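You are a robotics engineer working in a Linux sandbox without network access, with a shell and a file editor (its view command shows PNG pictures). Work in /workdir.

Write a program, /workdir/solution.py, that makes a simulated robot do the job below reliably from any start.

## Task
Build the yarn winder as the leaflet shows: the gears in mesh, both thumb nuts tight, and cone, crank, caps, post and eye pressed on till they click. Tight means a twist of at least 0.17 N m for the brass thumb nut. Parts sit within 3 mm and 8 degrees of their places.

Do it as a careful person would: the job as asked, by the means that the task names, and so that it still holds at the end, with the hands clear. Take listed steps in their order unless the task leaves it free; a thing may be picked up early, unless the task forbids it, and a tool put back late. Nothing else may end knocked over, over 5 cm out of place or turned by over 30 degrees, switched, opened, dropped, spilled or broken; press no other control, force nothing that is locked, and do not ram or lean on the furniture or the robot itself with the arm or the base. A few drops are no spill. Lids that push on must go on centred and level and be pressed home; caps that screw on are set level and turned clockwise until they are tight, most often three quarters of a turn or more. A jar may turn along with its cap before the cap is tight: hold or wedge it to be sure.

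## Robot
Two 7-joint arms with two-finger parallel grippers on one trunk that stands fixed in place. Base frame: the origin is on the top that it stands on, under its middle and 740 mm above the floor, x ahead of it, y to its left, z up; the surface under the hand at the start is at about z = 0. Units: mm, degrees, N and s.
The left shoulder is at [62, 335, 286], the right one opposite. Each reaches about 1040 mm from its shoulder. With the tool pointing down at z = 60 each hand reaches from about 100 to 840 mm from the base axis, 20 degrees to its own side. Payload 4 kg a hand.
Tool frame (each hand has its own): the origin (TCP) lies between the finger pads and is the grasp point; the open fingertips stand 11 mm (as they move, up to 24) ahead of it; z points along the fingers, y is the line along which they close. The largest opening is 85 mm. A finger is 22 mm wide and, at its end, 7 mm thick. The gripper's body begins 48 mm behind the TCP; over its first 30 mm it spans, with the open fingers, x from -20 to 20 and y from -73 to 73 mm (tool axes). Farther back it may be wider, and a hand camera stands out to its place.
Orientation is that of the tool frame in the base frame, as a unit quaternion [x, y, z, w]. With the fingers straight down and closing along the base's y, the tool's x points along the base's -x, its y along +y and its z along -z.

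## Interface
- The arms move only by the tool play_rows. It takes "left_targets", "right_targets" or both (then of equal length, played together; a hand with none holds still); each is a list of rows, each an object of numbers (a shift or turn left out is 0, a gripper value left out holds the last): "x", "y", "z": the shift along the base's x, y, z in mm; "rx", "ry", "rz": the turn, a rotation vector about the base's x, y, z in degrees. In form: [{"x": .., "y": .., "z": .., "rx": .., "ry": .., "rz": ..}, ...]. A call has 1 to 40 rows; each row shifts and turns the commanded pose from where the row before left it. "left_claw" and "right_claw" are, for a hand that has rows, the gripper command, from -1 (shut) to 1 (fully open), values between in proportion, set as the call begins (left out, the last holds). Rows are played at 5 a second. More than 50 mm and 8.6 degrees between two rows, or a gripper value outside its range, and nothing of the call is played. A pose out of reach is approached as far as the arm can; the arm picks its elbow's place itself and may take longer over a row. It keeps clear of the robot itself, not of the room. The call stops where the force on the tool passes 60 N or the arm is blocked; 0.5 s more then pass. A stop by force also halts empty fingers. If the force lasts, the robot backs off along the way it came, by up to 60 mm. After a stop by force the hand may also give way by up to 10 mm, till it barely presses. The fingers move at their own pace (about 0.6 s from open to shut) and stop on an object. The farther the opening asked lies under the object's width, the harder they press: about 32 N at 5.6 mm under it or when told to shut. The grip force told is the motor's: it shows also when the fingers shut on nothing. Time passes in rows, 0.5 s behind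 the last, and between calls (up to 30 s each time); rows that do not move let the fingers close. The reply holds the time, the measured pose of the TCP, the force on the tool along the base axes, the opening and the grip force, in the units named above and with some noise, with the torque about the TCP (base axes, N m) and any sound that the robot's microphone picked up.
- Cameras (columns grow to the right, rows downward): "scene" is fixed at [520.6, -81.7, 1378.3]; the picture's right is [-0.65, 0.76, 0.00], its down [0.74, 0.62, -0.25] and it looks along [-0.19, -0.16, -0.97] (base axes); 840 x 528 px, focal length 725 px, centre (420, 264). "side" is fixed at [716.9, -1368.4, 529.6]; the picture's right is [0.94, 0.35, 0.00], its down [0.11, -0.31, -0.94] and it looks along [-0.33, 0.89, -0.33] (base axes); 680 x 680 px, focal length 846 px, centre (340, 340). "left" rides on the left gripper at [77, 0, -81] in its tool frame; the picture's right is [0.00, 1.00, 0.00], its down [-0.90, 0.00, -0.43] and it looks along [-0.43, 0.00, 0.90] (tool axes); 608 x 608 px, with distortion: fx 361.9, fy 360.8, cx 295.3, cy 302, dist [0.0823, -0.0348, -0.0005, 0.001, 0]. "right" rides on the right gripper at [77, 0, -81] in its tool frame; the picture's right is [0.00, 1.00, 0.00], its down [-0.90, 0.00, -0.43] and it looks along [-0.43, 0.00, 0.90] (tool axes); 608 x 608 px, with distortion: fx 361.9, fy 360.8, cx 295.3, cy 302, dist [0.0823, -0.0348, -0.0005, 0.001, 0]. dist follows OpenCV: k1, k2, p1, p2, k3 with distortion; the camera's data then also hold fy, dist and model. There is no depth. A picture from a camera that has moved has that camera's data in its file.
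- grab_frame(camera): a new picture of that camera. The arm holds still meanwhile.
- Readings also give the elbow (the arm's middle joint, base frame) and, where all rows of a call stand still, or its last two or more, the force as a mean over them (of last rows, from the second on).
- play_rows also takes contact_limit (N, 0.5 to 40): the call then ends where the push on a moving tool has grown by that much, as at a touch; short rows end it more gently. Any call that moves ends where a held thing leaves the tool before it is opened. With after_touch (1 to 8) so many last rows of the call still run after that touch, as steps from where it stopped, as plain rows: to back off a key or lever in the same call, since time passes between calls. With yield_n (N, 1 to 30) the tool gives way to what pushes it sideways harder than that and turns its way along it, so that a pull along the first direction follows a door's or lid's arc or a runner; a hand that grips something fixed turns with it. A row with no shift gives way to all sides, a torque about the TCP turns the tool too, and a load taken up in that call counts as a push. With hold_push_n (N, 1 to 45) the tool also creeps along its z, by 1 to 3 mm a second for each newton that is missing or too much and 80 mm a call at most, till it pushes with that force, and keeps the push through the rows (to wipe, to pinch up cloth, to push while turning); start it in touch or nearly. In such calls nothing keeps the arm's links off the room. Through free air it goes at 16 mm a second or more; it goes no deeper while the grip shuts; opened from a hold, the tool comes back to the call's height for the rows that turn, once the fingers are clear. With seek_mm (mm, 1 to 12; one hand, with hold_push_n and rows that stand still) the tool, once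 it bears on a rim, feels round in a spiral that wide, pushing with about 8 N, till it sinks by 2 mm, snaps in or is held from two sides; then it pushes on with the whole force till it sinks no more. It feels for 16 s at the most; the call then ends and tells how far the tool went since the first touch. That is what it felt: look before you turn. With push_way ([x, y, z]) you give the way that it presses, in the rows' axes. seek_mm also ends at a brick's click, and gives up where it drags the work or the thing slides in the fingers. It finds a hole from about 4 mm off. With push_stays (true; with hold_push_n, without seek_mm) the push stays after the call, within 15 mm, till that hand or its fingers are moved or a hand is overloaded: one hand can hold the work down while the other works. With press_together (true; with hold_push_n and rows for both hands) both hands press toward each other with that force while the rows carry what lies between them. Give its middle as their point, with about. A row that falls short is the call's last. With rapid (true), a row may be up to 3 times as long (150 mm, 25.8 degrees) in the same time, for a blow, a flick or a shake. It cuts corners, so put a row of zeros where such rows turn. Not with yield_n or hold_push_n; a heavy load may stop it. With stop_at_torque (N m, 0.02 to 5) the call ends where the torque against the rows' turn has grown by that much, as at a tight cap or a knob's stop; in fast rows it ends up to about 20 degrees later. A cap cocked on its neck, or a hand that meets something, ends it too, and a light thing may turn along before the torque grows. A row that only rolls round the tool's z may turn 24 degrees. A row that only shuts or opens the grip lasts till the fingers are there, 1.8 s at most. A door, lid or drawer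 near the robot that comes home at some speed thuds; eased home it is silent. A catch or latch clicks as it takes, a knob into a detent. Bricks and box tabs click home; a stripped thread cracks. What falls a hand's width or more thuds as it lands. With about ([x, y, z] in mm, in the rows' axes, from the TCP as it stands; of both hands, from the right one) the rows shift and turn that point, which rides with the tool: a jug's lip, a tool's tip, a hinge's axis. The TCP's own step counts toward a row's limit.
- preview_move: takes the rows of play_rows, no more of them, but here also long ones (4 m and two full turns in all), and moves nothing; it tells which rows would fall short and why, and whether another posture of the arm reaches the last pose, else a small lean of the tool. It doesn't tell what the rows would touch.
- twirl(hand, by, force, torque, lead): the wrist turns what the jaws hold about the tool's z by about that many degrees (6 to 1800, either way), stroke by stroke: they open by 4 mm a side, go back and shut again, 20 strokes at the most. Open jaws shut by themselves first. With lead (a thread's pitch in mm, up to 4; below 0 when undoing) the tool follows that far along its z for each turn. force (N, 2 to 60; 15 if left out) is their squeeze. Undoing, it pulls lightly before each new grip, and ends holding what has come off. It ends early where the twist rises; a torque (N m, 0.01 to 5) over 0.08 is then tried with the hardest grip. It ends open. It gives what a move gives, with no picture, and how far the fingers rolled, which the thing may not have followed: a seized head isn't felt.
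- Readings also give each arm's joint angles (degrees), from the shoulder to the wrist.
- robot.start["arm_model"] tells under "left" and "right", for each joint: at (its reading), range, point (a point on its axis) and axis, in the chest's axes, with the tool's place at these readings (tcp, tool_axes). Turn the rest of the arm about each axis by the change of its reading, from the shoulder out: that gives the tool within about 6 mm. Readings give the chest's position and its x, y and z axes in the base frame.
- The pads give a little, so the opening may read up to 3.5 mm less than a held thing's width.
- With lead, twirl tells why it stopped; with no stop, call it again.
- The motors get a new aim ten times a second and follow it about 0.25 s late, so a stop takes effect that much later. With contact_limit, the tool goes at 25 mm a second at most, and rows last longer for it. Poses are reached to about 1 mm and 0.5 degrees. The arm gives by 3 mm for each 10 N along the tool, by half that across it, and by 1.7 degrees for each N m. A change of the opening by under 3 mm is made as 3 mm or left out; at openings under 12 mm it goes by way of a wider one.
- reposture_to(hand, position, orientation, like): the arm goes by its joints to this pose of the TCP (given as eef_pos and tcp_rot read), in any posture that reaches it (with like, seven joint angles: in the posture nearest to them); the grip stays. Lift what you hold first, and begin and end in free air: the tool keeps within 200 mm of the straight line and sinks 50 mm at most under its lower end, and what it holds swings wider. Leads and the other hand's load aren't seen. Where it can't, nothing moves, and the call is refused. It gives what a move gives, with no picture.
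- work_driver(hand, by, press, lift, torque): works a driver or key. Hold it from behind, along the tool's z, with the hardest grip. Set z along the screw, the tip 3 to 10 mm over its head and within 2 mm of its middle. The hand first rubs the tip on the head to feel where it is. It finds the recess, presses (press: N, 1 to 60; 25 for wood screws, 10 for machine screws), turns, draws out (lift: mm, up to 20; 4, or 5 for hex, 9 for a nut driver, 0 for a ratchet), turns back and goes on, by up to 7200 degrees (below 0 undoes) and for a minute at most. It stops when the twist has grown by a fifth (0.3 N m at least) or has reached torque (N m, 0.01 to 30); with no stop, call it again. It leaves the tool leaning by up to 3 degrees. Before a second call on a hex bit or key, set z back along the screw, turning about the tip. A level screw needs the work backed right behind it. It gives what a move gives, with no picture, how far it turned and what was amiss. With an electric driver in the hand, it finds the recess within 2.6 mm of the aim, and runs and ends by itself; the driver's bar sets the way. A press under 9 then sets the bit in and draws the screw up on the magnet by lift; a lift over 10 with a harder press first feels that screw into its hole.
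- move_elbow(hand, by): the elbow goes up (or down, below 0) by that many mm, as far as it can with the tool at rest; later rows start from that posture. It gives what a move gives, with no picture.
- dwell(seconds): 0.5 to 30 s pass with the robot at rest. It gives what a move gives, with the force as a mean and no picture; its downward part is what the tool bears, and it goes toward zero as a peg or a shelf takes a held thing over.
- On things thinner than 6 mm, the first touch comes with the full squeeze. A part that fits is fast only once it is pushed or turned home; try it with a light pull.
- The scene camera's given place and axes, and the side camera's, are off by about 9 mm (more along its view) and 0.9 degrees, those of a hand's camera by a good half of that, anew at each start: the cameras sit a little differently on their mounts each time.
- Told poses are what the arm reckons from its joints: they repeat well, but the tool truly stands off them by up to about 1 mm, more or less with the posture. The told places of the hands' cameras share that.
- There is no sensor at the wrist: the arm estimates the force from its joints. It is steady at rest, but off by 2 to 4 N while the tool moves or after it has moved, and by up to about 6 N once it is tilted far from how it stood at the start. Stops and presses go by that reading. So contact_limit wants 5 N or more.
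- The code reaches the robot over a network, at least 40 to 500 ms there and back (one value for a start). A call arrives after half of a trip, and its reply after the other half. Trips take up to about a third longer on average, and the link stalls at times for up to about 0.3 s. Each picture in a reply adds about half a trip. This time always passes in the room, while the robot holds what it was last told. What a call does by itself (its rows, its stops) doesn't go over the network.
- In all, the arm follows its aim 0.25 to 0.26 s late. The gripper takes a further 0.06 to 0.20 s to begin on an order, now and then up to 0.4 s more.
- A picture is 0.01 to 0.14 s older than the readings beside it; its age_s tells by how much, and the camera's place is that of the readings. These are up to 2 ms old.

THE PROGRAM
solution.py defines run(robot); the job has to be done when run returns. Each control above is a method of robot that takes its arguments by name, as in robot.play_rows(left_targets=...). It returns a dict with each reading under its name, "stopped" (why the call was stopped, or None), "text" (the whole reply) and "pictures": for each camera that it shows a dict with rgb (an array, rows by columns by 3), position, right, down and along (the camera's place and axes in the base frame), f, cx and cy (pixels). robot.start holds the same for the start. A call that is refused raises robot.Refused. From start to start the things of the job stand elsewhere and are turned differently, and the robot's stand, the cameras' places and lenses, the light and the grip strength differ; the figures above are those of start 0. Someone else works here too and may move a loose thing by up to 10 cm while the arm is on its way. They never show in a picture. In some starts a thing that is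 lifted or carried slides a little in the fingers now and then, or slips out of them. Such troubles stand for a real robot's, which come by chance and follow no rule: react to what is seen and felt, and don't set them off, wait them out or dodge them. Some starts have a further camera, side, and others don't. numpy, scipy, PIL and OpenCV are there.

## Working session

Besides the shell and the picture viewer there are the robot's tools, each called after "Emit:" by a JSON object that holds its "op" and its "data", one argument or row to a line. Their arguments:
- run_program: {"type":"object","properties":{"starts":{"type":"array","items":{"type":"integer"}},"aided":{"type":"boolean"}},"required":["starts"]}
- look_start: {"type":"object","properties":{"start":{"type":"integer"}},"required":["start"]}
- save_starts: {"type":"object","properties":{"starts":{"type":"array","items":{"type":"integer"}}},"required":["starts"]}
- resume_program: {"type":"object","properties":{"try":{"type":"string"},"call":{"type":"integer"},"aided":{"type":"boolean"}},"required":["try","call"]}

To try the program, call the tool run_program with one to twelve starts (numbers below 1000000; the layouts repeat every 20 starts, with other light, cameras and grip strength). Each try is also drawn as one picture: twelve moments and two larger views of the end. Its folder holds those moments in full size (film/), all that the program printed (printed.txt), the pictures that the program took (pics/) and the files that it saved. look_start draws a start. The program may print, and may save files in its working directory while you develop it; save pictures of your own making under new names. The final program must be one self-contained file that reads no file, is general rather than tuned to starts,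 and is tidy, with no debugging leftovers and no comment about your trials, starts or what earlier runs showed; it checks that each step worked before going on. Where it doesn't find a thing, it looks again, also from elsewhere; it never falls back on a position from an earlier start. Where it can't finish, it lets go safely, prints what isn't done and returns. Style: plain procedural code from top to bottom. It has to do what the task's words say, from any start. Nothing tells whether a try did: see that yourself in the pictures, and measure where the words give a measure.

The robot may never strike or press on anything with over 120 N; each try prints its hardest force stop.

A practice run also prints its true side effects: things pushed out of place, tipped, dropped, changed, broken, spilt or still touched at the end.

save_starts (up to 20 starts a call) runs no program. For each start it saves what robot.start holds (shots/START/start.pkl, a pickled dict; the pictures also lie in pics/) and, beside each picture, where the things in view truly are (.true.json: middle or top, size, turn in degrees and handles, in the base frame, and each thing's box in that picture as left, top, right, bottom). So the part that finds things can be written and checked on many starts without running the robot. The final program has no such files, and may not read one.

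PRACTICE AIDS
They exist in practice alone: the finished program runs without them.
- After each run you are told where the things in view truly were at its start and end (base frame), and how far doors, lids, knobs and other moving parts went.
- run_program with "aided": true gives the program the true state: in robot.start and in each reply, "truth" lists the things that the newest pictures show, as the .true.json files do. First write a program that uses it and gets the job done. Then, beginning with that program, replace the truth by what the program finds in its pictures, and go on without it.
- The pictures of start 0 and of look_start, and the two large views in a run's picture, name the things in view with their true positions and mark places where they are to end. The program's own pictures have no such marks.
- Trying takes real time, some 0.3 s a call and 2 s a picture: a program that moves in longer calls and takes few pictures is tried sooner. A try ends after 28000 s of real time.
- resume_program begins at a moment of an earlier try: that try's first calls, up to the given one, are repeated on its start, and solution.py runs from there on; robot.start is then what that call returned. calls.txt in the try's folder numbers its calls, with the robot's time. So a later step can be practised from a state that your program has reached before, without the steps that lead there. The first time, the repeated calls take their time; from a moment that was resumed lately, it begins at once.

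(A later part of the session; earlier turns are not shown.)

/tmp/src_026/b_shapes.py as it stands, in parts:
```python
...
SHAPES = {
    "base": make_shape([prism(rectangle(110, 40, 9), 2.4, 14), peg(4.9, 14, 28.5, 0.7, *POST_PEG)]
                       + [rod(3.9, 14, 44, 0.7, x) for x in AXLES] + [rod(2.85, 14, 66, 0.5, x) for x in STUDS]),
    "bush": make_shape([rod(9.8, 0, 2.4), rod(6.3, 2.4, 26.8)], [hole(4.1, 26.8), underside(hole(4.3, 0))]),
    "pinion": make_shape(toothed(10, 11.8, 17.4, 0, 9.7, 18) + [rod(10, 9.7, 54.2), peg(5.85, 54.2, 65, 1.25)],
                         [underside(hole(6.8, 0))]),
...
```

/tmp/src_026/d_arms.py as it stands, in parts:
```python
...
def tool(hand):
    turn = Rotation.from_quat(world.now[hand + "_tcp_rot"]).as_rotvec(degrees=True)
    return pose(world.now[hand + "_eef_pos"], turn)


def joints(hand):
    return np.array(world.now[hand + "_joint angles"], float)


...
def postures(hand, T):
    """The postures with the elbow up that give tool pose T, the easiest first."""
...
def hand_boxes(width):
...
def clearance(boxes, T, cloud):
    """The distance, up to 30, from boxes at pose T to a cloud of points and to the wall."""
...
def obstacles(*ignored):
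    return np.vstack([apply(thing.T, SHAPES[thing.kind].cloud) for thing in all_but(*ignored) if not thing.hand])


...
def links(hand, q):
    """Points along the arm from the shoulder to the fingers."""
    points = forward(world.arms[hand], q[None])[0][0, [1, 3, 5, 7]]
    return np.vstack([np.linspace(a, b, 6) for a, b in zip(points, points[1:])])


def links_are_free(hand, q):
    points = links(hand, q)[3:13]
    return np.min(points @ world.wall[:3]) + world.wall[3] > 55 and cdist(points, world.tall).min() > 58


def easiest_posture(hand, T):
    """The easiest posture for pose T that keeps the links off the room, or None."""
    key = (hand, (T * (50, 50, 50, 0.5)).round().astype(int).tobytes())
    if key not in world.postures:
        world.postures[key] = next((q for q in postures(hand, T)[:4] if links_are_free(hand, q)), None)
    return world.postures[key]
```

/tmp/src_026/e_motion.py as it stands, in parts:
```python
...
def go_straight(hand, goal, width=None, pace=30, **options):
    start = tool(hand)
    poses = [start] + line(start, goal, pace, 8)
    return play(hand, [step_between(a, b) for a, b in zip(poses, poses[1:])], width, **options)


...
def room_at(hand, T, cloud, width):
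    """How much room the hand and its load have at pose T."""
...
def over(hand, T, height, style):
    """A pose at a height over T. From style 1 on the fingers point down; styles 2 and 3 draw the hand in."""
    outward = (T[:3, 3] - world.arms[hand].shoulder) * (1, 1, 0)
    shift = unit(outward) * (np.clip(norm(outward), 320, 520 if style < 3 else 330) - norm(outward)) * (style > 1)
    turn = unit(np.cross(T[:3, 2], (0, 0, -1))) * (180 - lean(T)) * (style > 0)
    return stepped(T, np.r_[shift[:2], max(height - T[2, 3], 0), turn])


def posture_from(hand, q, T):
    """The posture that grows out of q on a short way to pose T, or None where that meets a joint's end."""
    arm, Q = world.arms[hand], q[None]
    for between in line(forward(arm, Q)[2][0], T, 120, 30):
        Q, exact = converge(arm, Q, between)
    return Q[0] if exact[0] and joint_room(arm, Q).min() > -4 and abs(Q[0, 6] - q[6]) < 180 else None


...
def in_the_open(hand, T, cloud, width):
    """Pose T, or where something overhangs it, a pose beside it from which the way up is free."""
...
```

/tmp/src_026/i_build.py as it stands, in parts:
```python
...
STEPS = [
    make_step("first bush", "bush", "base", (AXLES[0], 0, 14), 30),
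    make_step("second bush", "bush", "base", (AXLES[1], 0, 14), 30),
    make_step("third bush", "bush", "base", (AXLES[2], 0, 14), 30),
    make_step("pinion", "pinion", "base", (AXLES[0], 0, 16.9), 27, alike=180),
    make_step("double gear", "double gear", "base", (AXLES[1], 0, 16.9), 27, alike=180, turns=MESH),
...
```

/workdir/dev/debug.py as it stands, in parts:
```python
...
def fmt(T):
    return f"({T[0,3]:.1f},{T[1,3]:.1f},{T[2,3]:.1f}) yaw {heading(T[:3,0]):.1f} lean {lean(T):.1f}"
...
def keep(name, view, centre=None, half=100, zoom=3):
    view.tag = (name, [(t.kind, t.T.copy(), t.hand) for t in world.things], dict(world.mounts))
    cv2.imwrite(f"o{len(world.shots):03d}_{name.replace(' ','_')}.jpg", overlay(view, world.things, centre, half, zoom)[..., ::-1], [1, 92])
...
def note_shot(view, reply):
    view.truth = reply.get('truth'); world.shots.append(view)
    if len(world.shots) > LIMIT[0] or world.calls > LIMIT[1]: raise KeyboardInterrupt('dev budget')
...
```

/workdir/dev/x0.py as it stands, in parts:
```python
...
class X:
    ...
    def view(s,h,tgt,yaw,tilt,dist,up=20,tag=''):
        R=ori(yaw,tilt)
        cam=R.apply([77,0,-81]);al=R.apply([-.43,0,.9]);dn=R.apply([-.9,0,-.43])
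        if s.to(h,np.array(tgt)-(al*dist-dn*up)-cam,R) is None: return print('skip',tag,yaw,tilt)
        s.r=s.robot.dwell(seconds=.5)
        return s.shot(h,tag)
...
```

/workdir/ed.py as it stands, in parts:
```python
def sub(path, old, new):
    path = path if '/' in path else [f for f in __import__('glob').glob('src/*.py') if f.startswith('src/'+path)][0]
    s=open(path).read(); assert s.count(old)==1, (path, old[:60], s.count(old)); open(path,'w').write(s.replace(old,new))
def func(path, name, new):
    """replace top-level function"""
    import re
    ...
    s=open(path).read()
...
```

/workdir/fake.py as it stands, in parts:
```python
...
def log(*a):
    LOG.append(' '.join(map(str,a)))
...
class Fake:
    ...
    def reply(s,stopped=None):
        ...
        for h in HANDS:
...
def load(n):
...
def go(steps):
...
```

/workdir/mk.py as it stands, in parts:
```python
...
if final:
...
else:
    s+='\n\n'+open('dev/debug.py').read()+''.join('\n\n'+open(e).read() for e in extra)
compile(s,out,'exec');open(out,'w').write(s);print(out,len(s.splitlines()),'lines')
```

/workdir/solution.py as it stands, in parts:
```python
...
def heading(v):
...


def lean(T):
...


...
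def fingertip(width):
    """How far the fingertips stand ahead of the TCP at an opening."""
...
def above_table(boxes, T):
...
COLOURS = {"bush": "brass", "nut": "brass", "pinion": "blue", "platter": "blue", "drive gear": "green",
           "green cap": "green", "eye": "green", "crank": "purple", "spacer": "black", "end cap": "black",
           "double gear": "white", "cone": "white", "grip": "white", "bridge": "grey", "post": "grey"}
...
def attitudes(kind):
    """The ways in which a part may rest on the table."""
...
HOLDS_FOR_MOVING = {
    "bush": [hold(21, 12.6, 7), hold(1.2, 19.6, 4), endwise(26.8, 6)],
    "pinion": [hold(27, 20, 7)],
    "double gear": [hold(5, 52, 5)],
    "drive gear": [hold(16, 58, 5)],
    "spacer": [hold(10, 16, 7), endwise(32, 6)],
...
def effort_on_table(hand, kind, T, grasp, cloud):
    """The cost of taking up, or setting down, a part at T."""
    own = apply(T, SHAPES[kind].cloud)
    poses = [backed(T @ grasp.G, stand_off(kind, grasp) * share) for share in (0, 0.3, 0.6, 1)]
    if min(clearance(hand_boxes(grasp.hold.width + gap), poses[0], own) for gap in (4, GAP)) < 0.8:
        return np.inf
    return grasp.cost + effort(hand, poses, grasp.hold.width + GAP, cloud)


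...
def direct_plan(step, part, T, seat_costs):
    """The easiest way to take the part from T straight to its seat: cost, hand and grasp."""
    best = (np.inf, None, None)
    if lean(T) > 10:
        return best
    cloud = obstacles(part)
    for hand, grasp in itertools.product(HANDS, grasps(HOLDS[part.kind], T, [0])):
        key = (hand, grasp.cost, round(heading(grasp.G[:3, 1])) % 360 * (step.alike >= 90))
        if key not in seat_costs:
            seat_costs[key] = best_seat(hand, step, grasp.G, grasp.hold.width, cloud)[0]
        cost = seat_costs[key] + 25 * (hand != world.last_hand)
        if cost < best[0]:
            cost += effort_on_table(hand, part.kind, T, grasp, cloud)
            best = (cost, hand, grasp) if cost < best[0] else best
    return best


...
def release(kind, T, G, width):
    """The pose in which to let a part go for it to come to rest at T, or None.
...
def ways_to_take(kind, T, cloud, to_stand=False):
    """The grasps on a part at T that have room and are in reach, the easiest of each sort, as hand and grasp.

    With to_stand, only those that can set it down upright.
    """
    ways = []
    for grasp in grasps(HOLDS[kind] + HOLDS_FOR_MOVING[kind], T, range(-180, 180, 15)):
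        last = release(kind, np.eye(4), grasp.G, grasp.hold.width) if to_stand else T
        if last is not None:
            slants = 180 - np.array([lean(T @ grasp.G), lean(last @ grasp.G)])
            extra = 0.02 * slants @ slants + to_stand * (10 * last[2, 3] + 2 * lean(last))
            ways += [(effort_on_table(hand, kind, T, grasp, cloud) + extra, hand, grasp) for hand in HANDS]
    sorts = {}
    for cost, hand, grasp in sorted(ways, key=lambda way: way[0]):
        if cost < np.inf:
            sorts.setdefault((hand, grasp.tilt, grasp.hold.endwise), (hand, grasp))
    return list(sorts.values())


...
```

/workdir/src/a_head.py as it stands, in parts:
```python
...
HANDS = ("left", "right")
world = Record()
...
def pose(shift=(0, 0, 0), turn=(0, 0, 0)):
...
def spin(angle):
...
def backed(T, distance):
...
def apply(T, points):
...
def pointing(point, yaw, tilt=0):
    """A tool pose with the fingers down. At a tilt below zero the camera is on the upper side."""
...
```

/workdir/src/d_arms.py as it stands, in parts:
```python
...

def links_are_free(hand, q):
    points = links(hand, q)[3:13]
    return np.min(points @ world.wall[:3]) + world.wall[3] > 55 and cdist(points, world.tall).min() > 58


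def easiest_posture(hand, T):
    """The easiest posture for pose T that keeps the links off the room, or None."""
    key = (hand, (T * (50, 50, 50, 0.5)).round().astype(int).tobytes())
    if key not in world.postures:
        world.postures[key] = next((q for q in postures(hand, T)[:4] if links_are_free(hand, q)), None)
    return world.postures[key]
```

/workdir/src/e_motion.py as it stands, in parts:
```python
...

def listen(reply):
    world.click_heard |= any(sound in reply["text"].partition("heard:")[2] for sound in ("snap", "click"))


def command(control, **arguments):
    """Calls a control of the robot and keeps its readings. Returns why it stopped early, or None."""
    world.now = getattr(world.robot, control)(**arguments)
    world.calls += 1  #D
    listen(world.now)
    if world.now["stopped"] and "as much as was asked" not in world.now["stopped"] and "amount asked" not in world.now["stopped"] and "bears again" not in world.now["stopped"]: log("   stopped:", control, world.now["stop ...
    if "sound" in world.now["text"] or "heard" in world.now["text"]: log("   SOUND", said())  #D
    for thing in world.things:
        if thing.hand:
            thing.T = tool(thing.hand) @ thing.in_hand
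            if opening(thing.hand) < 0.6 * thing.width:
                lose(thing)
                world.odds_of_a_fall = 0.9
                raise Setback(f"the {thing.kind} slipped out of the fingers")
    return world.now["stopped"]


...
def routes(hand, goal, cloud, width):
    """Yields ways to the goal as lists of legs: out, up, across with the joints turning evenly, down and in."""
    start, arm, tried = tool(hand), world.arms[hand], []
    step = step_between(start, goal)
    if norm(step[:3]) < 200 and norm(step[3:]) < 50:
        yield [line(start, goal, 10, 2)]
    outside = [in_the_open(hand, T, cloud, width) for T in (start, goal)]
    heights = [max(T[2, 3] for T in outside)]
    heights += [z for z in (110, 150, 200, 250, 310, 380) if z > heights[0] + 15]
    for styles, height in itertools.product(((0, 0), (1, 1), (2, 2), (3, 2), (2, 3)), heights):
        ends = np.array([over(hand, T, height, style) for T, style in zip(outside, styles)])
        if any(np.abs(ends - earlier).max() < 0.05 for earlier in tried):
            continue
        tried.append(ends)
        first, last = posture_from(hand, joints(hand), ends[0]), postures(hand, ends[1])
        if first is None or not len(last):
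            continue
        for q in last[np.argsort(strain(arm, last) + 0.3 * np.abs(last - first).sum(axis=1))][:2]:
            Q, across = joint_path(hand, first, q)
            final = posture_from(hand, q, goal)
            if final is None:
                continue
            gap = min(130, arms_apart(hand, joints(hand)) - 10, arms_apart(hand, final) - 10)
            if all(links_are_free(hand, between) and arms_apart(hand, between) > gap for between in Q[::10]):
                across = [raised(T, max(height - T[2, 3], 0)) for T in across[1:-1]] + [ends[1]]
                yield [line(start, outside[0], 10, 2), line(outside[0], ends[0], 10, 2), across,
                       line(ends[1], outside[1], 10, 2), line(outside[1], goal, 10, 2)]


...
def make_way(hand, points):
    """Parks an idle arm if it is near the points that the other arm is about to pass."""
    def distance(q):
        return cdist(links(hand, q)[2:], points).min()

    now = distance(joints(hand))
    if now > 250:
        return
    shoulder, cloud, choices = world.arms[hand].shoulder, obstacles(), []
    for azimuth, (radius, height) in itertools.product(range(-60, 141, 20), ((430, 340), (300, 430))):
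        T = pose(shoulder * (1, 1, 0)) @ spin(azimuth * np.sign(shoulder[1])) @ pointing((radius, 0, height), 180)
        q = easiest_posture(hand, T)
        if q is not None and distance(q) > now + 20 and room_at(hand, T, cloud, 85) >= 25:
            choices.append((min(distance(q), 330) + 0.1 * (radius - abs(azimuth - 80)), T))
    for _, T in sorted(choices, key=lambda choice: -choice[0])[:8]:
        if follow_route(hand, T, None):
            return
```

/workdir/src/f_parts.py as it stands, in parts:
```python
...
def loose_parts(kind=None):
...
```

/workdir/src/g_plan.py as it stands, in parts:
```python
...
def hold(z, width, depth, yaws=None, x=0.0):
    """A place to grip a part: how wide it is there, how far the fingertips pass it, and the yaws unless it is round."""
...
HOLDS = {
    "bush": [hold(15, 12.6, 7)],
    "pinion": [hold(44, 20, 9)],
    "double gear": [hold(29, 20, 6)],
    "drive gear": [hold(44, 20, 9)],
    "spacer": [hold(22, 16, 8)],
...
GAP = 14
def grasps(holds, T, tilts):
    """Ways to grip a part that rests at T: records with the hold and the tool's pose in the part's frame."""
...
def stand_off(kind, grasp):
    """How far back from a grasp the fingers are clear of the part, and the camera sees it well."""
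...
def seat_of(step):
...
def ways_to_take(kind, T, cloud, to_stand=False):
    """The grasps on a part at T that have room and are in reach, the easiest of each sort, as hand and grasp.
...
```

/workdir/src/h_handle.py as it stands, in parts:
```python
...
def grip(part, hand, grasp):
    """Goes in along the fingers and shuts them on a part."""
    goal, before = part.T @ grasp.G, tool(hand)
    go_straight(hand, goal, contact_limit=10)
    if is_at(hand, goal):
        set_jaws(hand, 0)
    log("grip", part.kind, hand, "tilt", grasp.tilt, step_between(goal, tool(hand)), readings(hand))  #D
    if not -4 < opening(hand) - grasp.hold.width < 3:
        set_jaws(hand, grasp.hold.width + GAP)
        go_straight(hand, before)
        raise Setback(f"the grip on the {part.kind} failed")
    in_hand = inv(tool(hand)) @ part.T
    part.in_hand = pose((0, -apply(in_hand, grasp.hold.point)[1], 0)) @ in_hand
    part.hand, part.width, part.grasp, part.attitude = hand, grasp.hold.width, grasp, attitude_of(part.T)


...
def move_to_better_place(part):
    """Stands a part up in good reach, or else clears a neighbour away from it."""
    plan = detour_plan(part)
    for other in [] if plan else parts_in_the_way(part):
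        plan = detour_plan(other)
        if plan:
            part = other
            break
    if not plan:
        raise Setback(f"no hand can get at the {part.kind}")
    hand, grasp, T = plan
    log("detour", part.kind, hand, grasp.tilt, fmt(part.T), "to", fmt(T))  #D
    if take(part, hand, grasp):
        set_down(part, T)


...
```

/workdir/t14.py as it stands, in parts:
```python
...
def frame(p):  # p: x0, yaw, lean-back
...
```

```bash
cd /workdir && export OMP_NUM_THREADS=1; (V=1 timeout 250 python3 -u t41.py 2 1 platter > /tmp/o1.txt 2>&1 &); V=1 timeout 250 python3 -u t41.py 7 2 bush > /tmp/o2.txt 2>&1; cut -c1-170 /tmp/o2.txt | uniq -c | head -60; echo ======; cut -c1-170 /tmp/o1.txt | uniq -c | tail -22
```

```text
      1     STEP first bush 0 call 0
      1     detour bush right -75 (352.4,-298.4,9.6) yaw 68.4 lean 98.2 to (275.4,-14.4,-0.5) yaw 100.0 lean 0.0
      1     grip bush right tilt -75 [-0. -0. -0.  0. -0.  0.] 
      8        preview: short: other arm
      1        reposture right [  54.   12.   -4.   89.    1.   79. -138.]
      8        preview: short: other arm
      1 first bush: the right arm found no way
      1     SETBACK the right arm found no way
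      1     set down bush [ -0.    0.   11.  -23.2  -4.1  -0. ] 
      1     STEP first bush 1 call 33
      1     grip bush right tilt 0 [ 0. -0. -0.  0.  0.  0.] 
      1     hover [-0. -0. 33.  0. -0.  0.] 
      1 bush 98 (-95.4,-82.4,10.1) yaw 113 gap 16 OK cpu 19 t 54 ps 16 repost 1 detours {'bush': 1} {'first bush:the right arm found no way': 1} ['-75']
      1     STEP first bush 0 call 0
      1     detour bush right -150 (359.5,-194.9,26.3) yaw 37.5 lean 180.0 to (275.4,-14.4,9.6) yaw -80.0 lean 98.2
      1     grip bush right tilt -150 [-0. -0. -0.  0. -0.  0.] 
      8        preview: short: other arm
      1        reposture right [  54.   12.   -4.   89.    1.   79. -138.]
      8        preview: short: other arm
      1 first bush: the right arm found no way
      1     SETBACK the right arm found no way
      1     set down bush [ 0.  0. -1. -0.  0.  0.] 
      1     STEP first bush 1 call 32
      1     detour bush right -150 (275.4,-14.4,25.8) yaw -42.5 lean 180.0 to (275.4,-14.4,9.6) yaw 100.0 lean 98.2
      1     grip bush right tilt -150 [ 0.  0.  0. -0.  0.  0.] 
      3        preview: short: reach
      1     set down bush [-0.   0.   2.2  0.  -0.  -0. ] 
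      1     detour bush right 45 (275.4,-14.4,9.6) yaw 100.0 lean 98.2 to (275.4,-14.4,-0.5) yaw 100.0 lean 0.0
      1        preview: short: other arm
      3        preview: short: reach
      1        reposture right [  60.   17.   -3.   81.    1.   81. -143.]
      1        refused other arm
      1 first bush: the right arm found no way
      1     SETBACK the right arm found no way
      1     STEP first bush 2 call 52
      1     detour bush right -60 (275.4,-14.4,9.6) yaw 100.0 lean 98.2 to (275.4,-14.4,-0.5) yaw -80.0 lean 0.0
      1     grip bush right tilt -60 [-0. -0. -0.  0. -0.  0.] 
      8        preview: short: reach
      8        preview: short: other arm
      1 first bush: the right arm found no way
      1     SETBACK the right arm found no way
      1     set down bush [ 0.  -0.  -0.2  2.7  7.4  0. ] 
      1     STEP first bush 3 call 81
      8        preview: short: other arm
      1        reposture right [52. 10. -4. 91.  1. 79. 29.]
      1        refused other arm
      1 first bush: the right arm found no way
      1     SETBACK the right arm found no way
      1     STEP first bush 4 call 91
      8        preview: short: other arm
      1        reposture right [52. 10. -4. 91.  1. 79. 44.]
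      1        refused other arm
      1 first bush: the right arm found no way
      1     SETBACK the right arm found no way
      1     STEP first bush 5 call 99
      8        preview: short: other arm
      1        reposture right [52. 10. -4. 91.  1. 79. 14.]
      1        refused other arm
      1 first bush: the right arm found no way
      1     SETBACK the right arm found no way
======
      1     grip platter right tilt 45 [  6.8 -38.3  38.9   0.    0.   -0. ] 
      1 platter: the grip on the platter failed
      1     SETBACK the grip on the platter failed
      1     STEP platter 13 call 89
      1     detour platter right 45 (286.0,-5.2,27.6) yaw -16.6 lean 90.0 to (286.0,-5.2,-0.4) yaw -140.0 lean 0.0
      2        stopped: play_rows short: reach
      1     grip platter right tilt 45 [  6.8 -38.3  38.9   0.    0.   -0. ] 
      1 platter: the grip on the platter failed
      1     SETBACK the grip on the platter failed
      1     STEP platter 14 call 93
      1     detour platter right 45 (286.0,-5.2,27.6) yaw -16.6 lean 90.0 to (286.0,-5.2,-0.4) yaw -140.0 lean 0.0
      2        stopped: play_rows short: reach
      1     grip platter right tilt 45 [  6.8 -38.3  38.9   0.    0.   -0. ] 
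      1 platter: the grip on the platter failed
      1     SETBACK the grip on the platter failed
      1     STEP platter 15 call 97
      1     detour platter right 45 (286.0,-5.2,27.6) yaw -16.6 lean 90.0 to (286.0,-5.2,-0.4) yaw -140.0 lean 0.0
      2        stopped: play_rows short: reach
      1     grip platter right tilt 45 [  6.8 -38.3  38.9   0.    0.   -0. ] 
      1 platter: the grip on the platter failed
      1     SETBACK the grip on the platter failed
      1 platter 180 (-18.6,-125.1,26.8) yaw -3 gap 57 DEAD the platter could not be built in cpu 58 t 100 ps 42 repost 1 detours {'platter': 17} {'platter:the right arm found no 
```

```bash
cd /workdir && cat > /tmp/e1.py <<'EOF'
from ed import *
sub('e_','''    for azimuth, (radius, height) in itertools.product(range(-60, 141, 20), ((430, 340), (300, 430))):
        T = pose(shoulder * (1, 1, 0)) @ spin(azimuth * np.sign(shoulder[1])) @ pointing((radius, 0, height), 180)
''','''    for azimuth, (radius, height, tilt) in itertools.product(range(-60, 141, 20), PARKING):
        T = pose(shoulder * (1, 1, 0)) @ spin(azimuth * np.sign(shoulder[1])) @ pointing((radius, 0, height), 180, tilt)
''')
sub('e_','''def listen(reply):''','''PARKING = ((430, 340, 0), (300, 430, 0), (250, 560, -20))


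def listen(reply):''')
sub('e_','heights = [max(T[2, 3] for T in outside)]','heights = [min(max(T[2, 3] for T in outside), 400)]')
sub('h_','''        go_straight(hand, before)
''','''        go_straight(hand, before)
        world.barred.append((hand, goal))
''')
sub('h_','''    if not plan:
        raise''','''    if not plan:
        world.barred = []
        raise''')
EOF
python3 /tmp/e1.py && python3 mk.py && cat > /tmp/t.py <<'EOF'
exec(open("fake.py").read().split("if __name__")[0])
load(7)
print(world.arms['left'].limits.T, world.arms['left'].lengths)
for hand in HANDS:
  sh=world.arms[hand].shoulder
  for az in (-60,-40,-20,0,40):
    for r,h,t in ((250,560,-20),(250,560,20),(210,560,-15),(300,600,-30)):
        T=pose(sh*(1,1,0))@spin(az*np.sign(sh[1]))@pointing((r,0,h),180,t)
        q=easiest_posture(hand,T)
        if hand=='left': print(az,r,h,t,T[:3,2].round(2),None if q is None else (q.round(),links(hand,q)[[5,11,17]].round().tolist()),room_at(hand,T,obstacles(),85))
EOF
python3 /tmp/t.py
```

```text
solution.py 2026 lines
[[-175. -126. -175.    2. -175. -117. -175.]
 [ 175.  126.  175.  145.  175.  117.  175.]] [420.8 314.4 309.5]
-60 250 560 -20 [ 0.2 -0.3 -0.9] (array([ 58., -17.,  -1.,  76.,  -1., 101.,   1.]), [[-1.0, 439.0, 688.0], [132.0, 205.0, 851.0], [185.0, 114.0, 560.0]]) 30.0
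-60 250 560 20 [-0.2  0.3 -0.9] None 30.0
-60 210 560 -15 [ 0.1 -0.2 -1. ] (array([ 58., -18.,  -0.,  75.,  -0., 109.,   1.]), [[-5.0, 445.0, 685.0], [125.0, 218.0, 859.0], [165.0, 148.0, 560.0]]) 30.0
-60 300 600 -30 [ 0.2 -0.4 -0.9] (array([ 58., -16.,  -1.,  71.,  -1.,  94.,   1.]), [[4.0, 430.0, 691.0], [133.0, 204.0, 868.0], [210.0, 70.0, 600.0]]) 30.0
-40 250 560 -20 [ 0.3 -0.2 -0.9] (array([ 38., -17.,  -1.,  76.,  -1., 101.,   1.]), [[-35.0, 411.0, 688.0], [171.0, 238.0, 851.0], [252.0, 169.0, 560.0]]) 30.0
-40 250 560 20 [-0.3  0.2 -0.9] None 30.0
-40 210 560 -15 [ 0.2 -0.2 -1. ] (array([ 38., -18.,  -0.,  75.,  -0., 109.,   1.]), [[-40.0, 416.0, 685.0], [160.0, 247.0, 859.0], [221.0, 195.0, 560.0]]) 30.0
-40 300 600 -30 [ 0.4 -0.3 -0.9] (array([ 38., -16.,  -1.,  71.,  -1.,  94.,   1.]), [[-27.0, 405.0, 691.0], [171.0, 237.0, 868.0], [290.0, 137.0, 600.0]]) 30.0
-20 250 560 -20 [ 0.3 -0.1 -0.9] (array([ 18., -17.,  -1.,  76.,  -1., 101.,   1.]), [[-57.0, 374.0, 688.0], [196.0, 281.0, 851.0], [295.0, 245.0, 560.0]]) 6.625292609853091
-20 250 560 20 [-0.3  0.1 -0.9] None -25.656143979367926
-20 210 560 -15 [ 0.2 -0.1 -1. ] (array([ 18., -18.,  -0.,  75.,  -0., 109.,   1.]), [[-64.0, 377.0, 685.0], [182.0, 286.0, 859.0], [257.0, 258.0, 560.0]]) 22.429850464673848
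-20 300 600 -30 [ 0.5 -0.2 -0.9] (array([ 18., -16.,  -1.,  71.,  -1.,  94.,   1.]), [[-47.0, 371.0, 691.0], [197.0, 281.0, 868.0], [342.0, 227.0, 600.0]]) -12.37077009739886
0 250 560 -20 [ 0.3 -0.  -0.9] (array([ -2., -17.,  -1.,  76.,  -1., 101.,   1.]), [[-65.0, 332.0, 688.0], [204.0, 330.0, 851.0], [310.0, 330.0, 560.0]]) -54.804390838451695
0 250 560 20 [-0.3  0.  -0.9] None -131.10831699286007
0 210 560 -15 [ 0.3 -0.  -1. ] (array([ -2., -18.,  -0.,  75.,  -0., 109.,   1.]), [[-72.0, 332.0, 685.0], [190.0, 330.0, 859.0], [270.0, 330.0, 560.0]]) -33.051430857444416
0 300 600 -30 [ 0.5 -0.  -0.9] (array([ -2., -16.,  -1.,  71.,  -1.,  94.,   1.]), [[-54.0, 332.0, 691.0], [205.0, 330.0, 868.0], [360.0, 330.0, 600.0]]) -83.18184223341177
40 250 560 -20 [ 0.3  0.2 -0.9] None -135.55780610122747
40 250 560 20 [-0.3 -0.2 -0.9] None -238.3203220804445
40 210 560 -15 [ 0.2  0.2 -1. ] None -104.79934871097805
40 300 600 -30 [ 0.4  0.3 -0.9] None -165.74251681022963
```

```bash
cd /workdir && python3 - <<'EOF'
from ed import *
sub('e_','(250, 560, -20)','(210, 560, -15)')
EOF
python3 mk.py; ls runs/025_start7/film | head -20; ls shots/7/pics shots/11/pics shots/14/pics shots/19/pics shots/27/pics| tr '\n' ' '
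```

```text
solution.py 2026 lines
00_0s.png
01_36s.png
02_93s.png
03_143s.png
04_180s.png
05_245s.png
06_307s.png
07_381s.png
08_473s.png
09_616s.png
10_759s.png
11_911s.png
shots/11/pics: 000_left.json 000_left.png 000_left.true.json 000_right.json 000_right.png 000_right.true.json 000_scene.json 000_scene.png 000_scene.true.json 000_side.json 000_side.png 000_side.true.json  shots/14/pics: 000_left.json 000_left.png 000_left.true.json 000_right.json 000_right.png 000_right.true.json 000_scene.json 000_scene.png 000_scene.true.json 000_side.json 000_side.png 000_side.true.json  shots/19/pics: 000_left.json 000_left.png 000_left.true.json 000_right.json 000_right.png 000_right.true.json 000_scene.json 000_scene.png 000_scene.true.json 000_side.json 000_side.png 000_side.true.json  shots/27/pics: 000_left.json 000_left.png 000_left.true.json 000_right.json 000_right.png 000_right.true.json 000_scene.json 000_scene.png 000_scene.true.json 000_side.json 000_side.png 000_side.true.json  shots/7/pics: 000_left.json 000_left.png 000_left.true.json 000_right.json 000_right.png 000_right.true.json 000_scene.json 000_scene.png 000_scene.true.json 000_side.json 000_side.png 000_side.true.json 
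```

View /workdir/runs/025_start7/film.png

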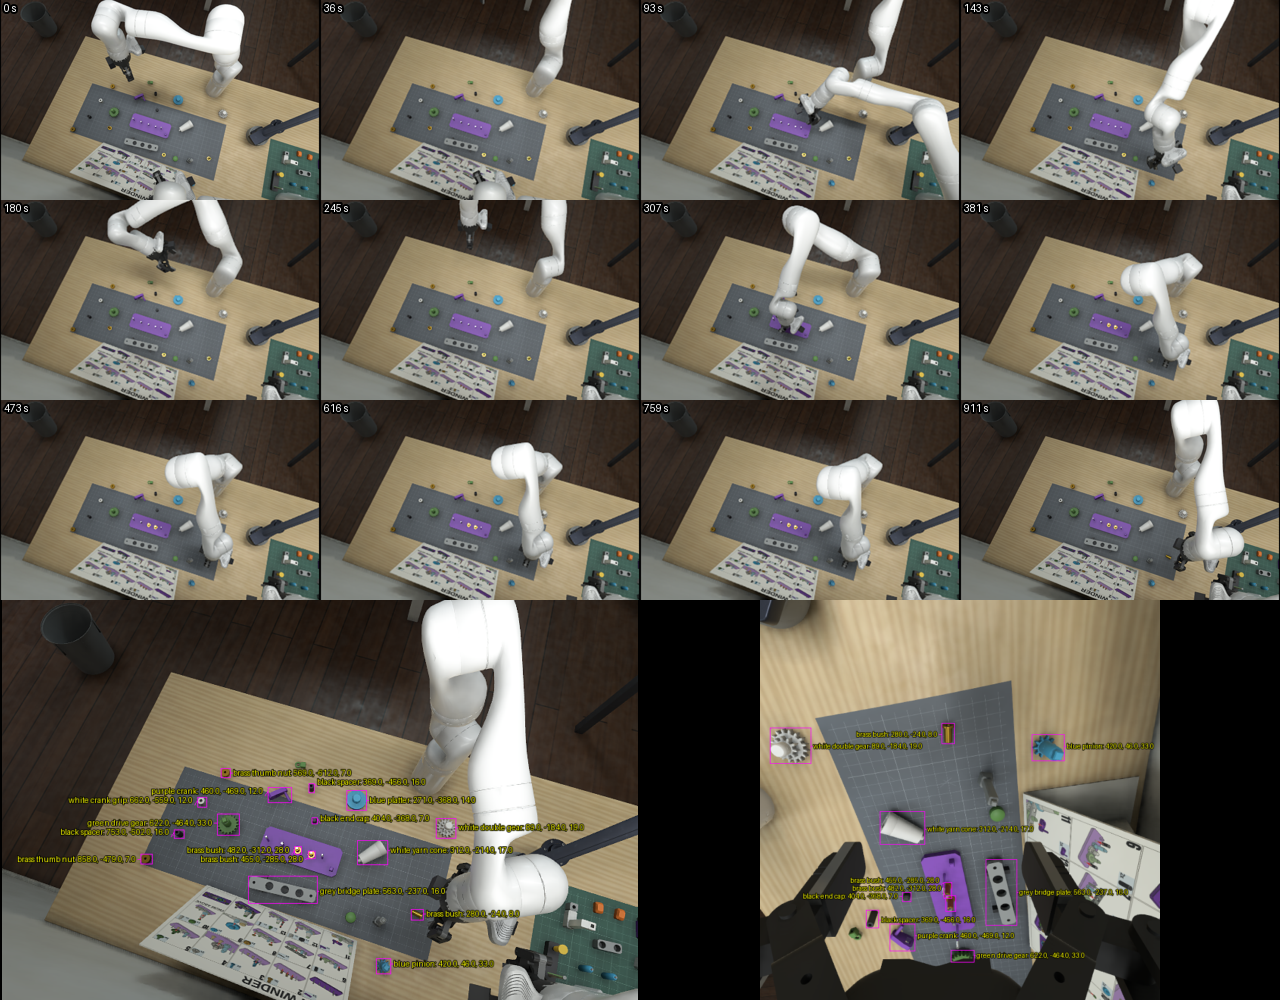

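```bash
cd /workdir && python3 - <<'EOF'
from ed import *
sub('dev/debug.py',"view.truth = reply.get('truth'); world.shots.append(view)","view.truth = reply.get('truth'); view.rec = Record(**{k: x for k, x in vars(view).items() if k in ('name','told','lens','dist','rgb','tool','opening','truth')}); world.shots.append(view.rec)")
sub('dev/debug.py',"    view.tag = (name,","    if hasattr(view, 'rec'): view.rec.tag = (name,")
EOF
python3 mk.py; export OMP_NUM_THREADS=1; (timeout 500 python3 -u fake.py 7,10 > /tmp/o1.txt 2>&1 &); timeout 500 python3 -u fake.py 5,8 > /tmp/o2.txt 2>&1; sleep 20; cut -c1-400 /tmp/o1.txt /tmp/o2.txt
```

```text
solution.py 2026 lines
7 OK cpu 87 t 387 prev-short 0 repost 0 detours {'double gear': 1, 'nut': 1, 'platter': 1, 'cone': 1, 'crank': 1, 'eye': 1} 
5 OK cpu 143 t 468 prev-short 13 repost 1 detours {'bush': 1, 'drive gear': 1, 'spacer': 1, 'nut': 1, 'cone': 1, 'crank': 1, 'grip': 1, 'eye': 1} 
8 DEAD the third bush could not be built in cpu 24 t 41 prev-short 16 repost 0 detours {} {'third bush:the left arm found no way': 10, 'third bush :the left arm found no way': 6}
```

```bash
cd /workdir && export OMP_NUM_THREADS=1; timeout 500 python3 -u t32.py 8 2>&1 | cut -c1-260; cat /tmp/o1.txt | cut -c1-400
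```

```text
['grip bush right tilt 0 [-0. -0. -0.  0. -0. -0.] ', 'hover [-0.  0. 33.  0. -0. -0.] ', 'STEP third bush 0 call 24', '   preview: short: reach']
start (220.8,195.0,560.0) yaw -40.0 lean 165.0 [ 99. -23.  22.  75.  19. 113. -29.] goal (57.4,-107.3,87.5) yaw -135.0 lean 180.0 room 30.0 other (134.6,-753.5,340.0) yaw -80.0 lean 180.0
7 OK cpu 87 t 387 prev-short 0 repost 0 detours {'double gear': 1, 'nut': 1, 'platter': 1, 'cone': 1, 'crank': 1, 'eye': 1} 
```

```bash
cd /workdir && python3 - <<'EOF'
from ed import *
sub('e_','''    heights = [min(max(T[2, 3] for T in outside), 400)]
    heights += [z for z in (110, 150, 200, 250, 310, 380) if z > heights[0] + 15]
''','''    low, high = sorted(min(T[2, 3], 400) for T in outside)
    heights = [high] + sorted((z for z in HEIGHTS if z > low and abs(z - high) > 15), key=lambda z: (z < high, abs(z - high)))
''')
sub('e_','PARKING = (','HEIGHTS = (110, 150, 200, 250, 310, 380)\nPARKING = (')
EOF
python3 mk.py; export OMP_NUM_THREADS=1; cat /tmp/o1.txt | cut -c1-400; (timeout 400 python3 -u fake.py 10 > /tmp/o1.txt 2>&1 &); timeout 400 python3 -u fake.py 8 > /tmp/o2.txt 2>&1; sleep 20; cut -c1-400 /tmp/o1.txt /tmp/o2.txt
```

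```text
solution.py 2027 lines
7 OK cpu 87 t 387 prev-short 0 repost 0 detours {'double gear': 1, 'nut': 1, 'platter': 1, 'cone': 1, 'crank': 1, 'eye': 1} 
10 DEAD the double gear could not be built in cpu 133 t 98 prev-short 8 repost 1 detours {'bush': 1} {'double gear:no hand can get at the double gear': 10, 'double gear :no hand can get at the double gear': 6}
8 DEAD the third bush could not be built in cpu 37 t 41 prev-short 16 repost 0 detours {} {'third bush:the left arm found no way': 10, 'third bush :the left arm found no way': 6}
```

```bash
cd /workdir && export OMP_NUM_THREADS=1; cat > /tmp/t.py <<'EOF'
import sys
exec(open("fake.py").read().split("if __name__")[0])
load(8)
go(STEPS[:2])
hand='left'; goal=pointing((57.4,-107.3,87.5),45)
print(fmt(goal), easiest_posture(hand,goal))
start=tool(hand); arm=world.arms[hand]; cloud=obstacles()
outside=[in_the_open(hand,T,cloud,27) for T in (start,goal)]; print([fmt(T) for T in outside])
for styles in ((0,0),(1,1),(2,2),(3,2),(2,3)):
  for height in (400,250,150):
    ends=[over(hand,T,height,s) for T,s in zip(outside,styles)]
    first,last=posture_from(hand,joints(hand),ends[0]),postures(hand,ends[1])
    print(styles,height,None if first is None else first.round(),len(last), None if not len(last) else (last[0].round(), posture_from(hand,last[0],goal) is not None))
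load(10)
for t in world.things: print(t.kind,fmt(t.T))
EOF
python3 /tmp/t.py 2>&1 | cut -c1-200
```

```text
(57.4,-107.3,87.5) yaw -135.0 lean 180.0 [ 91.4  33.6   1.8 105.9  -1.5  40.5  46.2]
['(220.8,195.0,560.0) yaw -40.0 lean 165.0', '(57.4,-107.3,87.5) yaw -135.0 lean 180.0']
(0, 0) 400 [ 99. -23.  22.  75.  19. 113. -29.] 17 (array([92., 17.,  2., 69., -1., 94., 46.]), True)
(0, 0) 250 [ 99. -23.  22.  75.  19. 113. -29.] 17 (array([92., 20.,  2., 92., -1., 67., 46.]), True)
(0, 0) 150 [ 99. -23.  22.  75.  19. 113. -29.] 15 (array([ 92.,  27.,   2., 102.,  -1.,  51.,  46.]), True)
(1, 1) 400 None 17 (array([92., 17.,  2., 69., -1., 94., 46.]), True)
(1, 1) 250 None 17 (array([92., 20.,  2., 92., -1., 67., 46.]), True)
(1, 1) 150 None 15 (array([ 92.,  27.,   2., 102.,  -1.,  51.,  46.]), True)
(2, 2) 400 None 17 (array([92., 17.,  2., 69., -1., 94., 46.]), True)
(2, 2) 250 None 17 (array([92., 20.,  2., 92., -1., 67., 46.]), True)
(2, 2) 150 None 15 (array([ 92.,  27.,   2., 102.,  -1.,  51.,  46.]), True)
(3, 2) 400 None 17 (array([92., 17.,  2., 69., -1., 94., 46.]), True)
(3, 2) 250 None 17 (array([92., 20.,  2., 92., -1., 67., 46.]), True)
(3, 2) 150 None 15 (array([ 92.,  27.,   2., 102.,  -1.,  51.,  46.]), True)
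(2, 3) 400 None 18 (array([106.,   2.,  16.,  88.,  -0.,  91.,  46.]), True)
(2, 3) 250 None 16 (array([ 96.,   7.,   6., 111.,  -1.,  63.,  46.]), True)
(2, 3) 150 None 15 (array([ 93.,  16.,   3., 121.,  -1.,  43.,  46.]), True)
pole (0.0,0.0,0.0) yaw 0.0 lean 0.0
foot (60.0,330.1,0.0) yaw 0.0 lean 0.0
foot (60.0,-329.9,0.0) yaw 0.0 lean 0.0
base (270.3,195.0,-0.3) yaw -90.2 lean 0.0
leaflet (451.8,207.3,0.2) yaw -88.9 lean 0.0
bridge (378.4,185.8,12.1) yaw -90.2 lean 0.0
rest (378.4,185.8,0.0) yaw -90.2 lean 0.0
end cap (338.5,60.9,0.0) yaw 0.0 lean 0.0
post (368.6,353.3,-0.1) yaw 19.8 lean 0.0
spacer (255.3,389.1,-0.4) yaw 0.0 lean 0.0
bush (193.0,194.3,-0.2) yaw 0.0 lean 0.0
grip (415.8,347.0,-0.2) yaw 0.0 lean 0.0
bush (180.5,390.0,-0.2) yaw 0.0 lean 0.0
green cap (357.9,464.2,0.0) yaw 0.0 lean 0.0
bush (87.4,167.0,0.0) yaw 0.0 lean 0.0
cone (87.8,470.2,20.7) yaw 117.7 lean 95.7
nut (488.7,-157.1,-0.0) yaw 0.0 lean 0.0
platter (330.6,535.5,-0.0) yaw 0.0 lean 0.0
crank (209.5,-162.0,13.2) yaw 161.7 lean 90.0
spacer (105.0,0.3,-0.0) yaw 0.0 lean 0.0
nut (288.3,-148.7,-0.1) yaw 0.0 lean 0.0
eye (347.6,6.8,7.9) yaw -166.0 lean 90.0
double gear (219.7,469.6,-0.1) yaw -91.2 lean 0.0
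pinion (407.6,537.4,-0.0) yaw 11.9 lean 0.0
drive gear (252.4,-58.8,-0.3) yaw 29.5 lean 0.0
```

```bash
cd /workdir && python3 - <<'EOF'
from ed import *
func('d_','links_are_free','''
def link_room(hand, q):
    """How much more room than they need the arm's links have, from the wall and from what stands tall."""
    points = links(hand, q)[3:13]
    return min(np.min(points @ world.wall[:3]) + world.wall[3] - 55, cdist(points, world.tall).min() - 58)
''')
sub('d_','if links_are_free(hand, q))','if link_room(hand, q) > 0)')
sub('e_','''            if all(links_are_free(hand, between) and''','''            room = min(0, link_room(hand, joints(hand)) - 5)
            if all(link_room(hand, between) > room and''')
sub('e_','''    listen(world.now)
''','''    listen(world.now)
    for h in HANDS if len(world.things) > 4 and not control == "preview_move" else []:  #D
        if link_room(h, joints(h)) < 5 and world.calls % 1 == 0 and vars(world).get("lr") != round(link_room(h, joints(h))): world.lr = round(link_room(h, joints(h))); log("LINKS", h, world.lr, joints(h))  #D
''')
EOF
python3 mk.py; export OMP_NUM_THREADS=1; (timeout 400 python3 -u fake.py 8 > /tmp/o2.txt 2>&1 &); cat > /tmp/t.py <<'EOF'
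import sys
exec(open("fake.py").read().split("if __name__")[0])
load(10)
for s in STEPS[:4]:
    p=loose_parts(s.kind)[0]; p.T=seat_of(s); world.built[s.name]=p
part=loose_parts('double gear')[0]; cloud=obstacles(part)
print(len(ways_to_take(part.kind,part.T,cloud)), len(ways_to_take(part.kind,part.T,obstacles(*loose_parts()))))
import collections
c=collections.Counter()
for g in grasps(HOLDS[part.kind],part.T,range(-180,180,15)):
    poses=[backed(part.T@g.G,stand_off(part.kind,g)*s) for s in (0,1)]
    own=min(clearance(hand_boxes(g.hold.width+gap),poses[0],apply(part.T,SHAPES[part.kind].cloud)) for gap in (4,GAP))
    room=min(clearance(hand_boxes(34),T,cloud) for T in poses)
    c[(g.tilt,own>0.8,room>3,len(postures('left',poses[0]))>0,len(postures('left',poses[1]))>0,len(postures('right',poses[1]))>0)]+=1
for k in sorted(c): print(k,c[k])
EOF
python3 /tmp/t.py 2>&1 | cut -c1-200
```

```text
solution.py 2031 lines
0 0
(-60, np.False_, np.False_, False, False, False) 2
(-60, np.False_, np.False_, False, False, True) 3
(-60, np.False_, np.False_, True, True, False) 5
(-60, np.False_, np.False_, True, True, True) 1
(-60, np.False_, np.True_, False, False, True) 1
(-60, np.False_, np.True_, False, True, True) 1
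(-60, np.False_, np.True_, True, True, False) 9
(-60, np.False_, np.True_, True, True, True) 2
(-45, np.False_, np.False_, False, False, False) 1
(-45, np.False_, np.False_, False, False, True) 4
(-45, np.False_, np.True_, False, False, False) 2
(-45, np.False_, np.True_, False, False, True) 1
(-45, np.False_, np.True_, False, True, True) 1
(-45, np.False_, np.True_, True, True, False) 13
(-45, np.False_, np.True_, True, True, True) 2
(-30, np.False_, np.False_, False, False, False) 1
(-30, np.False_, np.False_, False, False, True) 4
(-30, np.False_, np.True_, False, False, False) 3
(-30, np.False_, np.True_, False, False, True) 2
(-30, np.False_, np.True_, False, True, True) 1
(-30, np.False_, np.True_, True, True, False) 12
(-30, np.False_, np.True_, True, True, True) 1
(-15, np.False_, np.False_, False, False, False) 1
(-15, np.False_, np.True_, False, False, False) 8
(-15, np.False_, np.True_, False, False, True) 2
(-15, np.False_, np.True_, False, True, False) 3
(-15, np.False_, np.True_, True, True, False) 10
(0, np.True_, np.True_, False, False, False) 24
(15, np.False_, np.False_, False, False, False) 3
(15, np.False_, np.True_, False, False, False) 6
(15, np.False_, np.True_, False, False, True) 2
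(15, np.False_, np.True_, False, True, False) 3
(15, np.False_, np.True_, True, True, False) 10
(30, np.False_, np.False_, False, False, False) 1
(30, np.False_, np.False_, False, False, True) 4
(30, np.False_, np.True_, False, False, False) 3
(30, np.False_, np.True_, False, False, True) 2
(30, np.False_, np.True_, False, True, True) 1
(30, np.False_, np.True_, True, True, False) 12
(30, np.False_, np.True_, True, True, True) 1
(45, np.False_, np.False_, False, False, False) 3
(45, np.False_, np.False_, False, False, True) 4
(45, np.False_, np.False_, True, True, False) 2
(45, np.False_, np.False_, True, True, True) 1
(45, np.False_, np.True_, False, False, True) 1
(45, np.False_, np.True_, False, True, True) 1
(45, np.False_, np.True_, True, True, False) 11
(45, np.False_, np.True_, True, True, True) 1
```

```bash
cd /workdir && python3 - <<'EOF'
from ed import *
func('g_','grasps','''
def grasps(kind, holds, T, tilts):
    """Ways to grip a part that rests at T: records with the hold and the tool's pose in the part's frame."""
    result, own = [], apply(T, SHAPES[kind].cloud)
    for rank, place in enumerate(holds):
        level = heading(T[2, :2])
        yaws = place.yaws or (range(0, 360, 15) if abs(T[2, 2]) > 0.97 else (level, level + 180))
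        shut, *parted = [hand_boxes(place.width + gap) for gap in (0, 4, GAP)]
        for yaw, tilt in itertools.product(yaws, tilts):
            aim = pointing(place.point, yaw, tilt)
            if place.endwise:
                aim, tilt = pose(place.point) @ spin(level + tilt) @ pose(turn=(yaw, 0, 0)), 90
            if abs((T @ aim)[2, 1]) > 0.2 or lean(T @ aim) < 117:
                continue
            side = np.sign((T @ aim)[2, 0]) * (lean(T @ aim) < 170)
            for shift, depth in ((0, place.depth), (0, 0.75 * place.depth), (5, 5), (6.5, 4), (7, 3)):
                G = aim @ pose((side * shift, 0, depth - fingertip(place.width)))
                if above_table(shut, T @ G) > 1.3 and min(clearance(boxes, T @ G, own) for boxes in parted) > 0.8:
                    result.append(Record(hold=place, G=G, tilt=tilt, cost=30 * rank + 3 * abs(place.depth - depth)))
                    break
    return result
''')
sub('g_','''    own = apply(T, SHAPES[kind].cloud)
    poses''','''    poses''')
sub('g_','''    if min(clearance(hand_boxes(grasp.hold.width + gap), poses[0], own) for gap in (4, GAP)) < 0.8:
        return np.inf
''','')
sub('g_','grasps(HOLDS[part.kind], T, [0])','grasps(part.kind, HOLDS[part.kind], T, [0])')
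sub('g_','grasps(HOLDS[kind] + HOLDS','grasps(kind, HOLDS[kind] + HOLDS')
EOF
python3 mk.py; cat /tmp/o2.txt | cut -c1-300; cat > t40.py <<'EOF'
exec(open('solution.py').read())
world.wall=np.array([-1,0,0,2000])
for k in COLOURS:
    for A in attitudes(k):
        out={}
        for g in grasps(k,HOLDS[k]+HOLDS_FOR_MOVING[k],A,range(-180,180,15)):
            R=release(k,np.eye(4),g.G,g.hold.width)
            out.setdefault(('E' if g.hold.endwise else 'z%.0f'%g.hold.point[2]),set()).add((round(180-lean(A@g.G)),'' if R is None else '^'))
        print(k,round(lean(A)),{h:' '.join(f'{a}{b}' for a,b in sorted(v)) for h,v in out.items()})
EOF
python3 t40.py | tr -d "'{}" | cut -c1-210
```

```text
solution.py 2028 lines
bush 0 z15: 0^ 15^ 30^ 45^ 60^, z21: 0^ 15^ 30^ 45^ 60^
bush 98 z15: 8 22 37 53^, z21: 7 8 22 23^ 37 38^ 53^, z1: 7 8 22 23 23^ 37 38 52 53^, E: 8
bush 180 z1: 0 15 30 45 60
nut 0 z9: 0^ 15^ 30^ 45^ 60^, z6: 0^ 15^
nut 90 z9: 0 15 15^ 30 30^ 45 45^ 60 60^, z6: 0 15 15^ 30 30^ 45 45^ 60 60^, E: 0 15 30 45 60
nut 180 z9: 0, z6: 0 15 30 45 60
pinion 0 z44: 0^ 15^ 30^ 45^ 60^, z27: 0^ 15^ 30^ 45^ 60^
pinion 99 z44: 6 9 21 24^ 36 39^ 51 54^, z27: 6 9 21 24 24^ 39^ 54^
platter 0 z19: 0^ 15^ 30^ 45^ 60^, z5: 0^
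platter 90 z19: 45^, z5: 0^ 15 15^ 30 30^ 45 45^ 60 60^
platter 137 z5: 2 13 17 28 32 32^ 43 47^ 58 62^
platter 180 z5: 0 15 30 45 60
drive gear 0 z44: 0^ 15^ 30^ 45^ 60^, z16: 0^ 15^ 30^ 45^ 60^
drive gear 119 z44: 14 29 44^ 59^, z16: 1 14 16 29 31 44 44^ 46 59^ 61
drive gear 31 z44: 1^ 14^ 16^ 29^ 31^ 44^ 46^ 59 61^, z16: 1^ 14^ 16^ 29^ 31^ 44 44^ 46^ 59 61^
green cap 0 z7: 0^ 15^ 30^ 45^ 60^
green cap 99 z7: 6 9 9^ 21 24^ 36 39^ 51 54^, E: 9 17 31 46 60
green cap 180 z7: 0 15 30 45 60
eye 0 z8: 0^ 15^ 30^ 45^ 60^, z22: 0^ 15^ 30^ 45^ 60^
eye 90 z22: 0 15 15^ 30 30^ 45 45^ 60 60^, E: 0 15 30 45 60
eye 86 z8: 4 11^ 19 26^ 34 41^ 49 56^, E: 4 16 30 45 60
crank 0 z7: 0^ 15^ 30^ 45^ 60^, z31: 0^ 15^ 30^ 45^ 60^
crank 90 z31: 0^ 15 15^ 30^ 45^ 60^, E: 0 15 30 45 60
crank 90 z31: 0^ 15 15^ 30^ 45^ 60^, E: 0 15 30 45 60
crank 144 z7: 6 9 21 24 36 39 51 54^, z31: 24 39 54^
spacer 0 z22: 0^ 15^ 30^ 45^ 60^, z10: 0^ 15^ 30^ 45^ 60^
spacer 90 z22: 0 15 15^ 30 30^ 45 45^ 60 60^, z10: 0 15 15^ 30 30^ 45 45^ 60 60^, E: 0 15 30 45 60
end cap 0 z6: 0^ 15^ 30^, z8: 0^ 15^ 30^ 45^ 60^
end cap 90 z6: 0 0^ 15 15^ 30 30^ 45 45^ 60 60^, z8: 0 0^ 15 15^ 30 30^ 45 45^ 60 60^, E: 0 15 30 45 60
end cap 133 z6: 2 13 17 28 32 43 47 58^ 62, z8: 2 13 17 28 32 43 43^ 47 58^ 62
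end cap 180 z6: 0 15 30 45 60, z8: 0
double gear 0 z29: 0^ 15^ 30^ 45^ 60^, z5: 0^
double gear 123 z5: 3 12 18 27 33 33^ 42 48^ 57
double gear 180 z5: 0 15 30 45 60
cone 0 z50: 0^ 15^ 30^ 45^ 60^, z59: 0^ 15^ 30^ 45^ 60^
cone 96 z50: 6 9 21^ 24 36^ 39 51^ 54, z59: 6 9 21^ 24 36^ 39 51^ 54, E: 6 16 30 45 60
grip 0 z13: 0^ 15^ 30^ 45^ 60^, z18: 0^ 15^ 30^ 45^ 60^
grip 90 z13: 0 15 15^ 30 30^ 45 45^ 60 60^, z18: 0 15 15^ 30 30^ 45 45^ 60 60^, E: 0 15 30 45 60
bridge 0 z5: 0^
bridge 0 z5: 0^ 15^ 30^ 45^ 60^
post 0 z79: 0^ 15^ 30^ 45^ 60^, z45: 0^ 15^ 30^ 45^ 60^
post 92 z79: 2 13 17 28 32^ 43 47^ 58 62^, z45: 2 13 17 28 32^ 43 47^ 58 62^
```

```bash
cd /workdir && export OMP_NUM_THREADS=1; sleep 45; cat /tmp/o2.txt | cut -c1-400; timeout 500 python3 -u fake.py 10 2>&1 | cut -c1-500;  cat /tmp/o2.txt | cut -c1-400
```

```text
10 OK cpu 119 t 464 prev-short 11 repost 1 detours {'bush': 1, 'double gear': 1, 'spacer': 2, 'cone': 1, 'crank': 1, 'eye': 1} 
8 OK cpu 168 t 439 prev-short 48 repost 11 detours {'double gear': 1, 'spacer': 1, 'cone': 2, 'crank': 1, 'eye': 1} {'double gear:the right arm found no way': 9}
```

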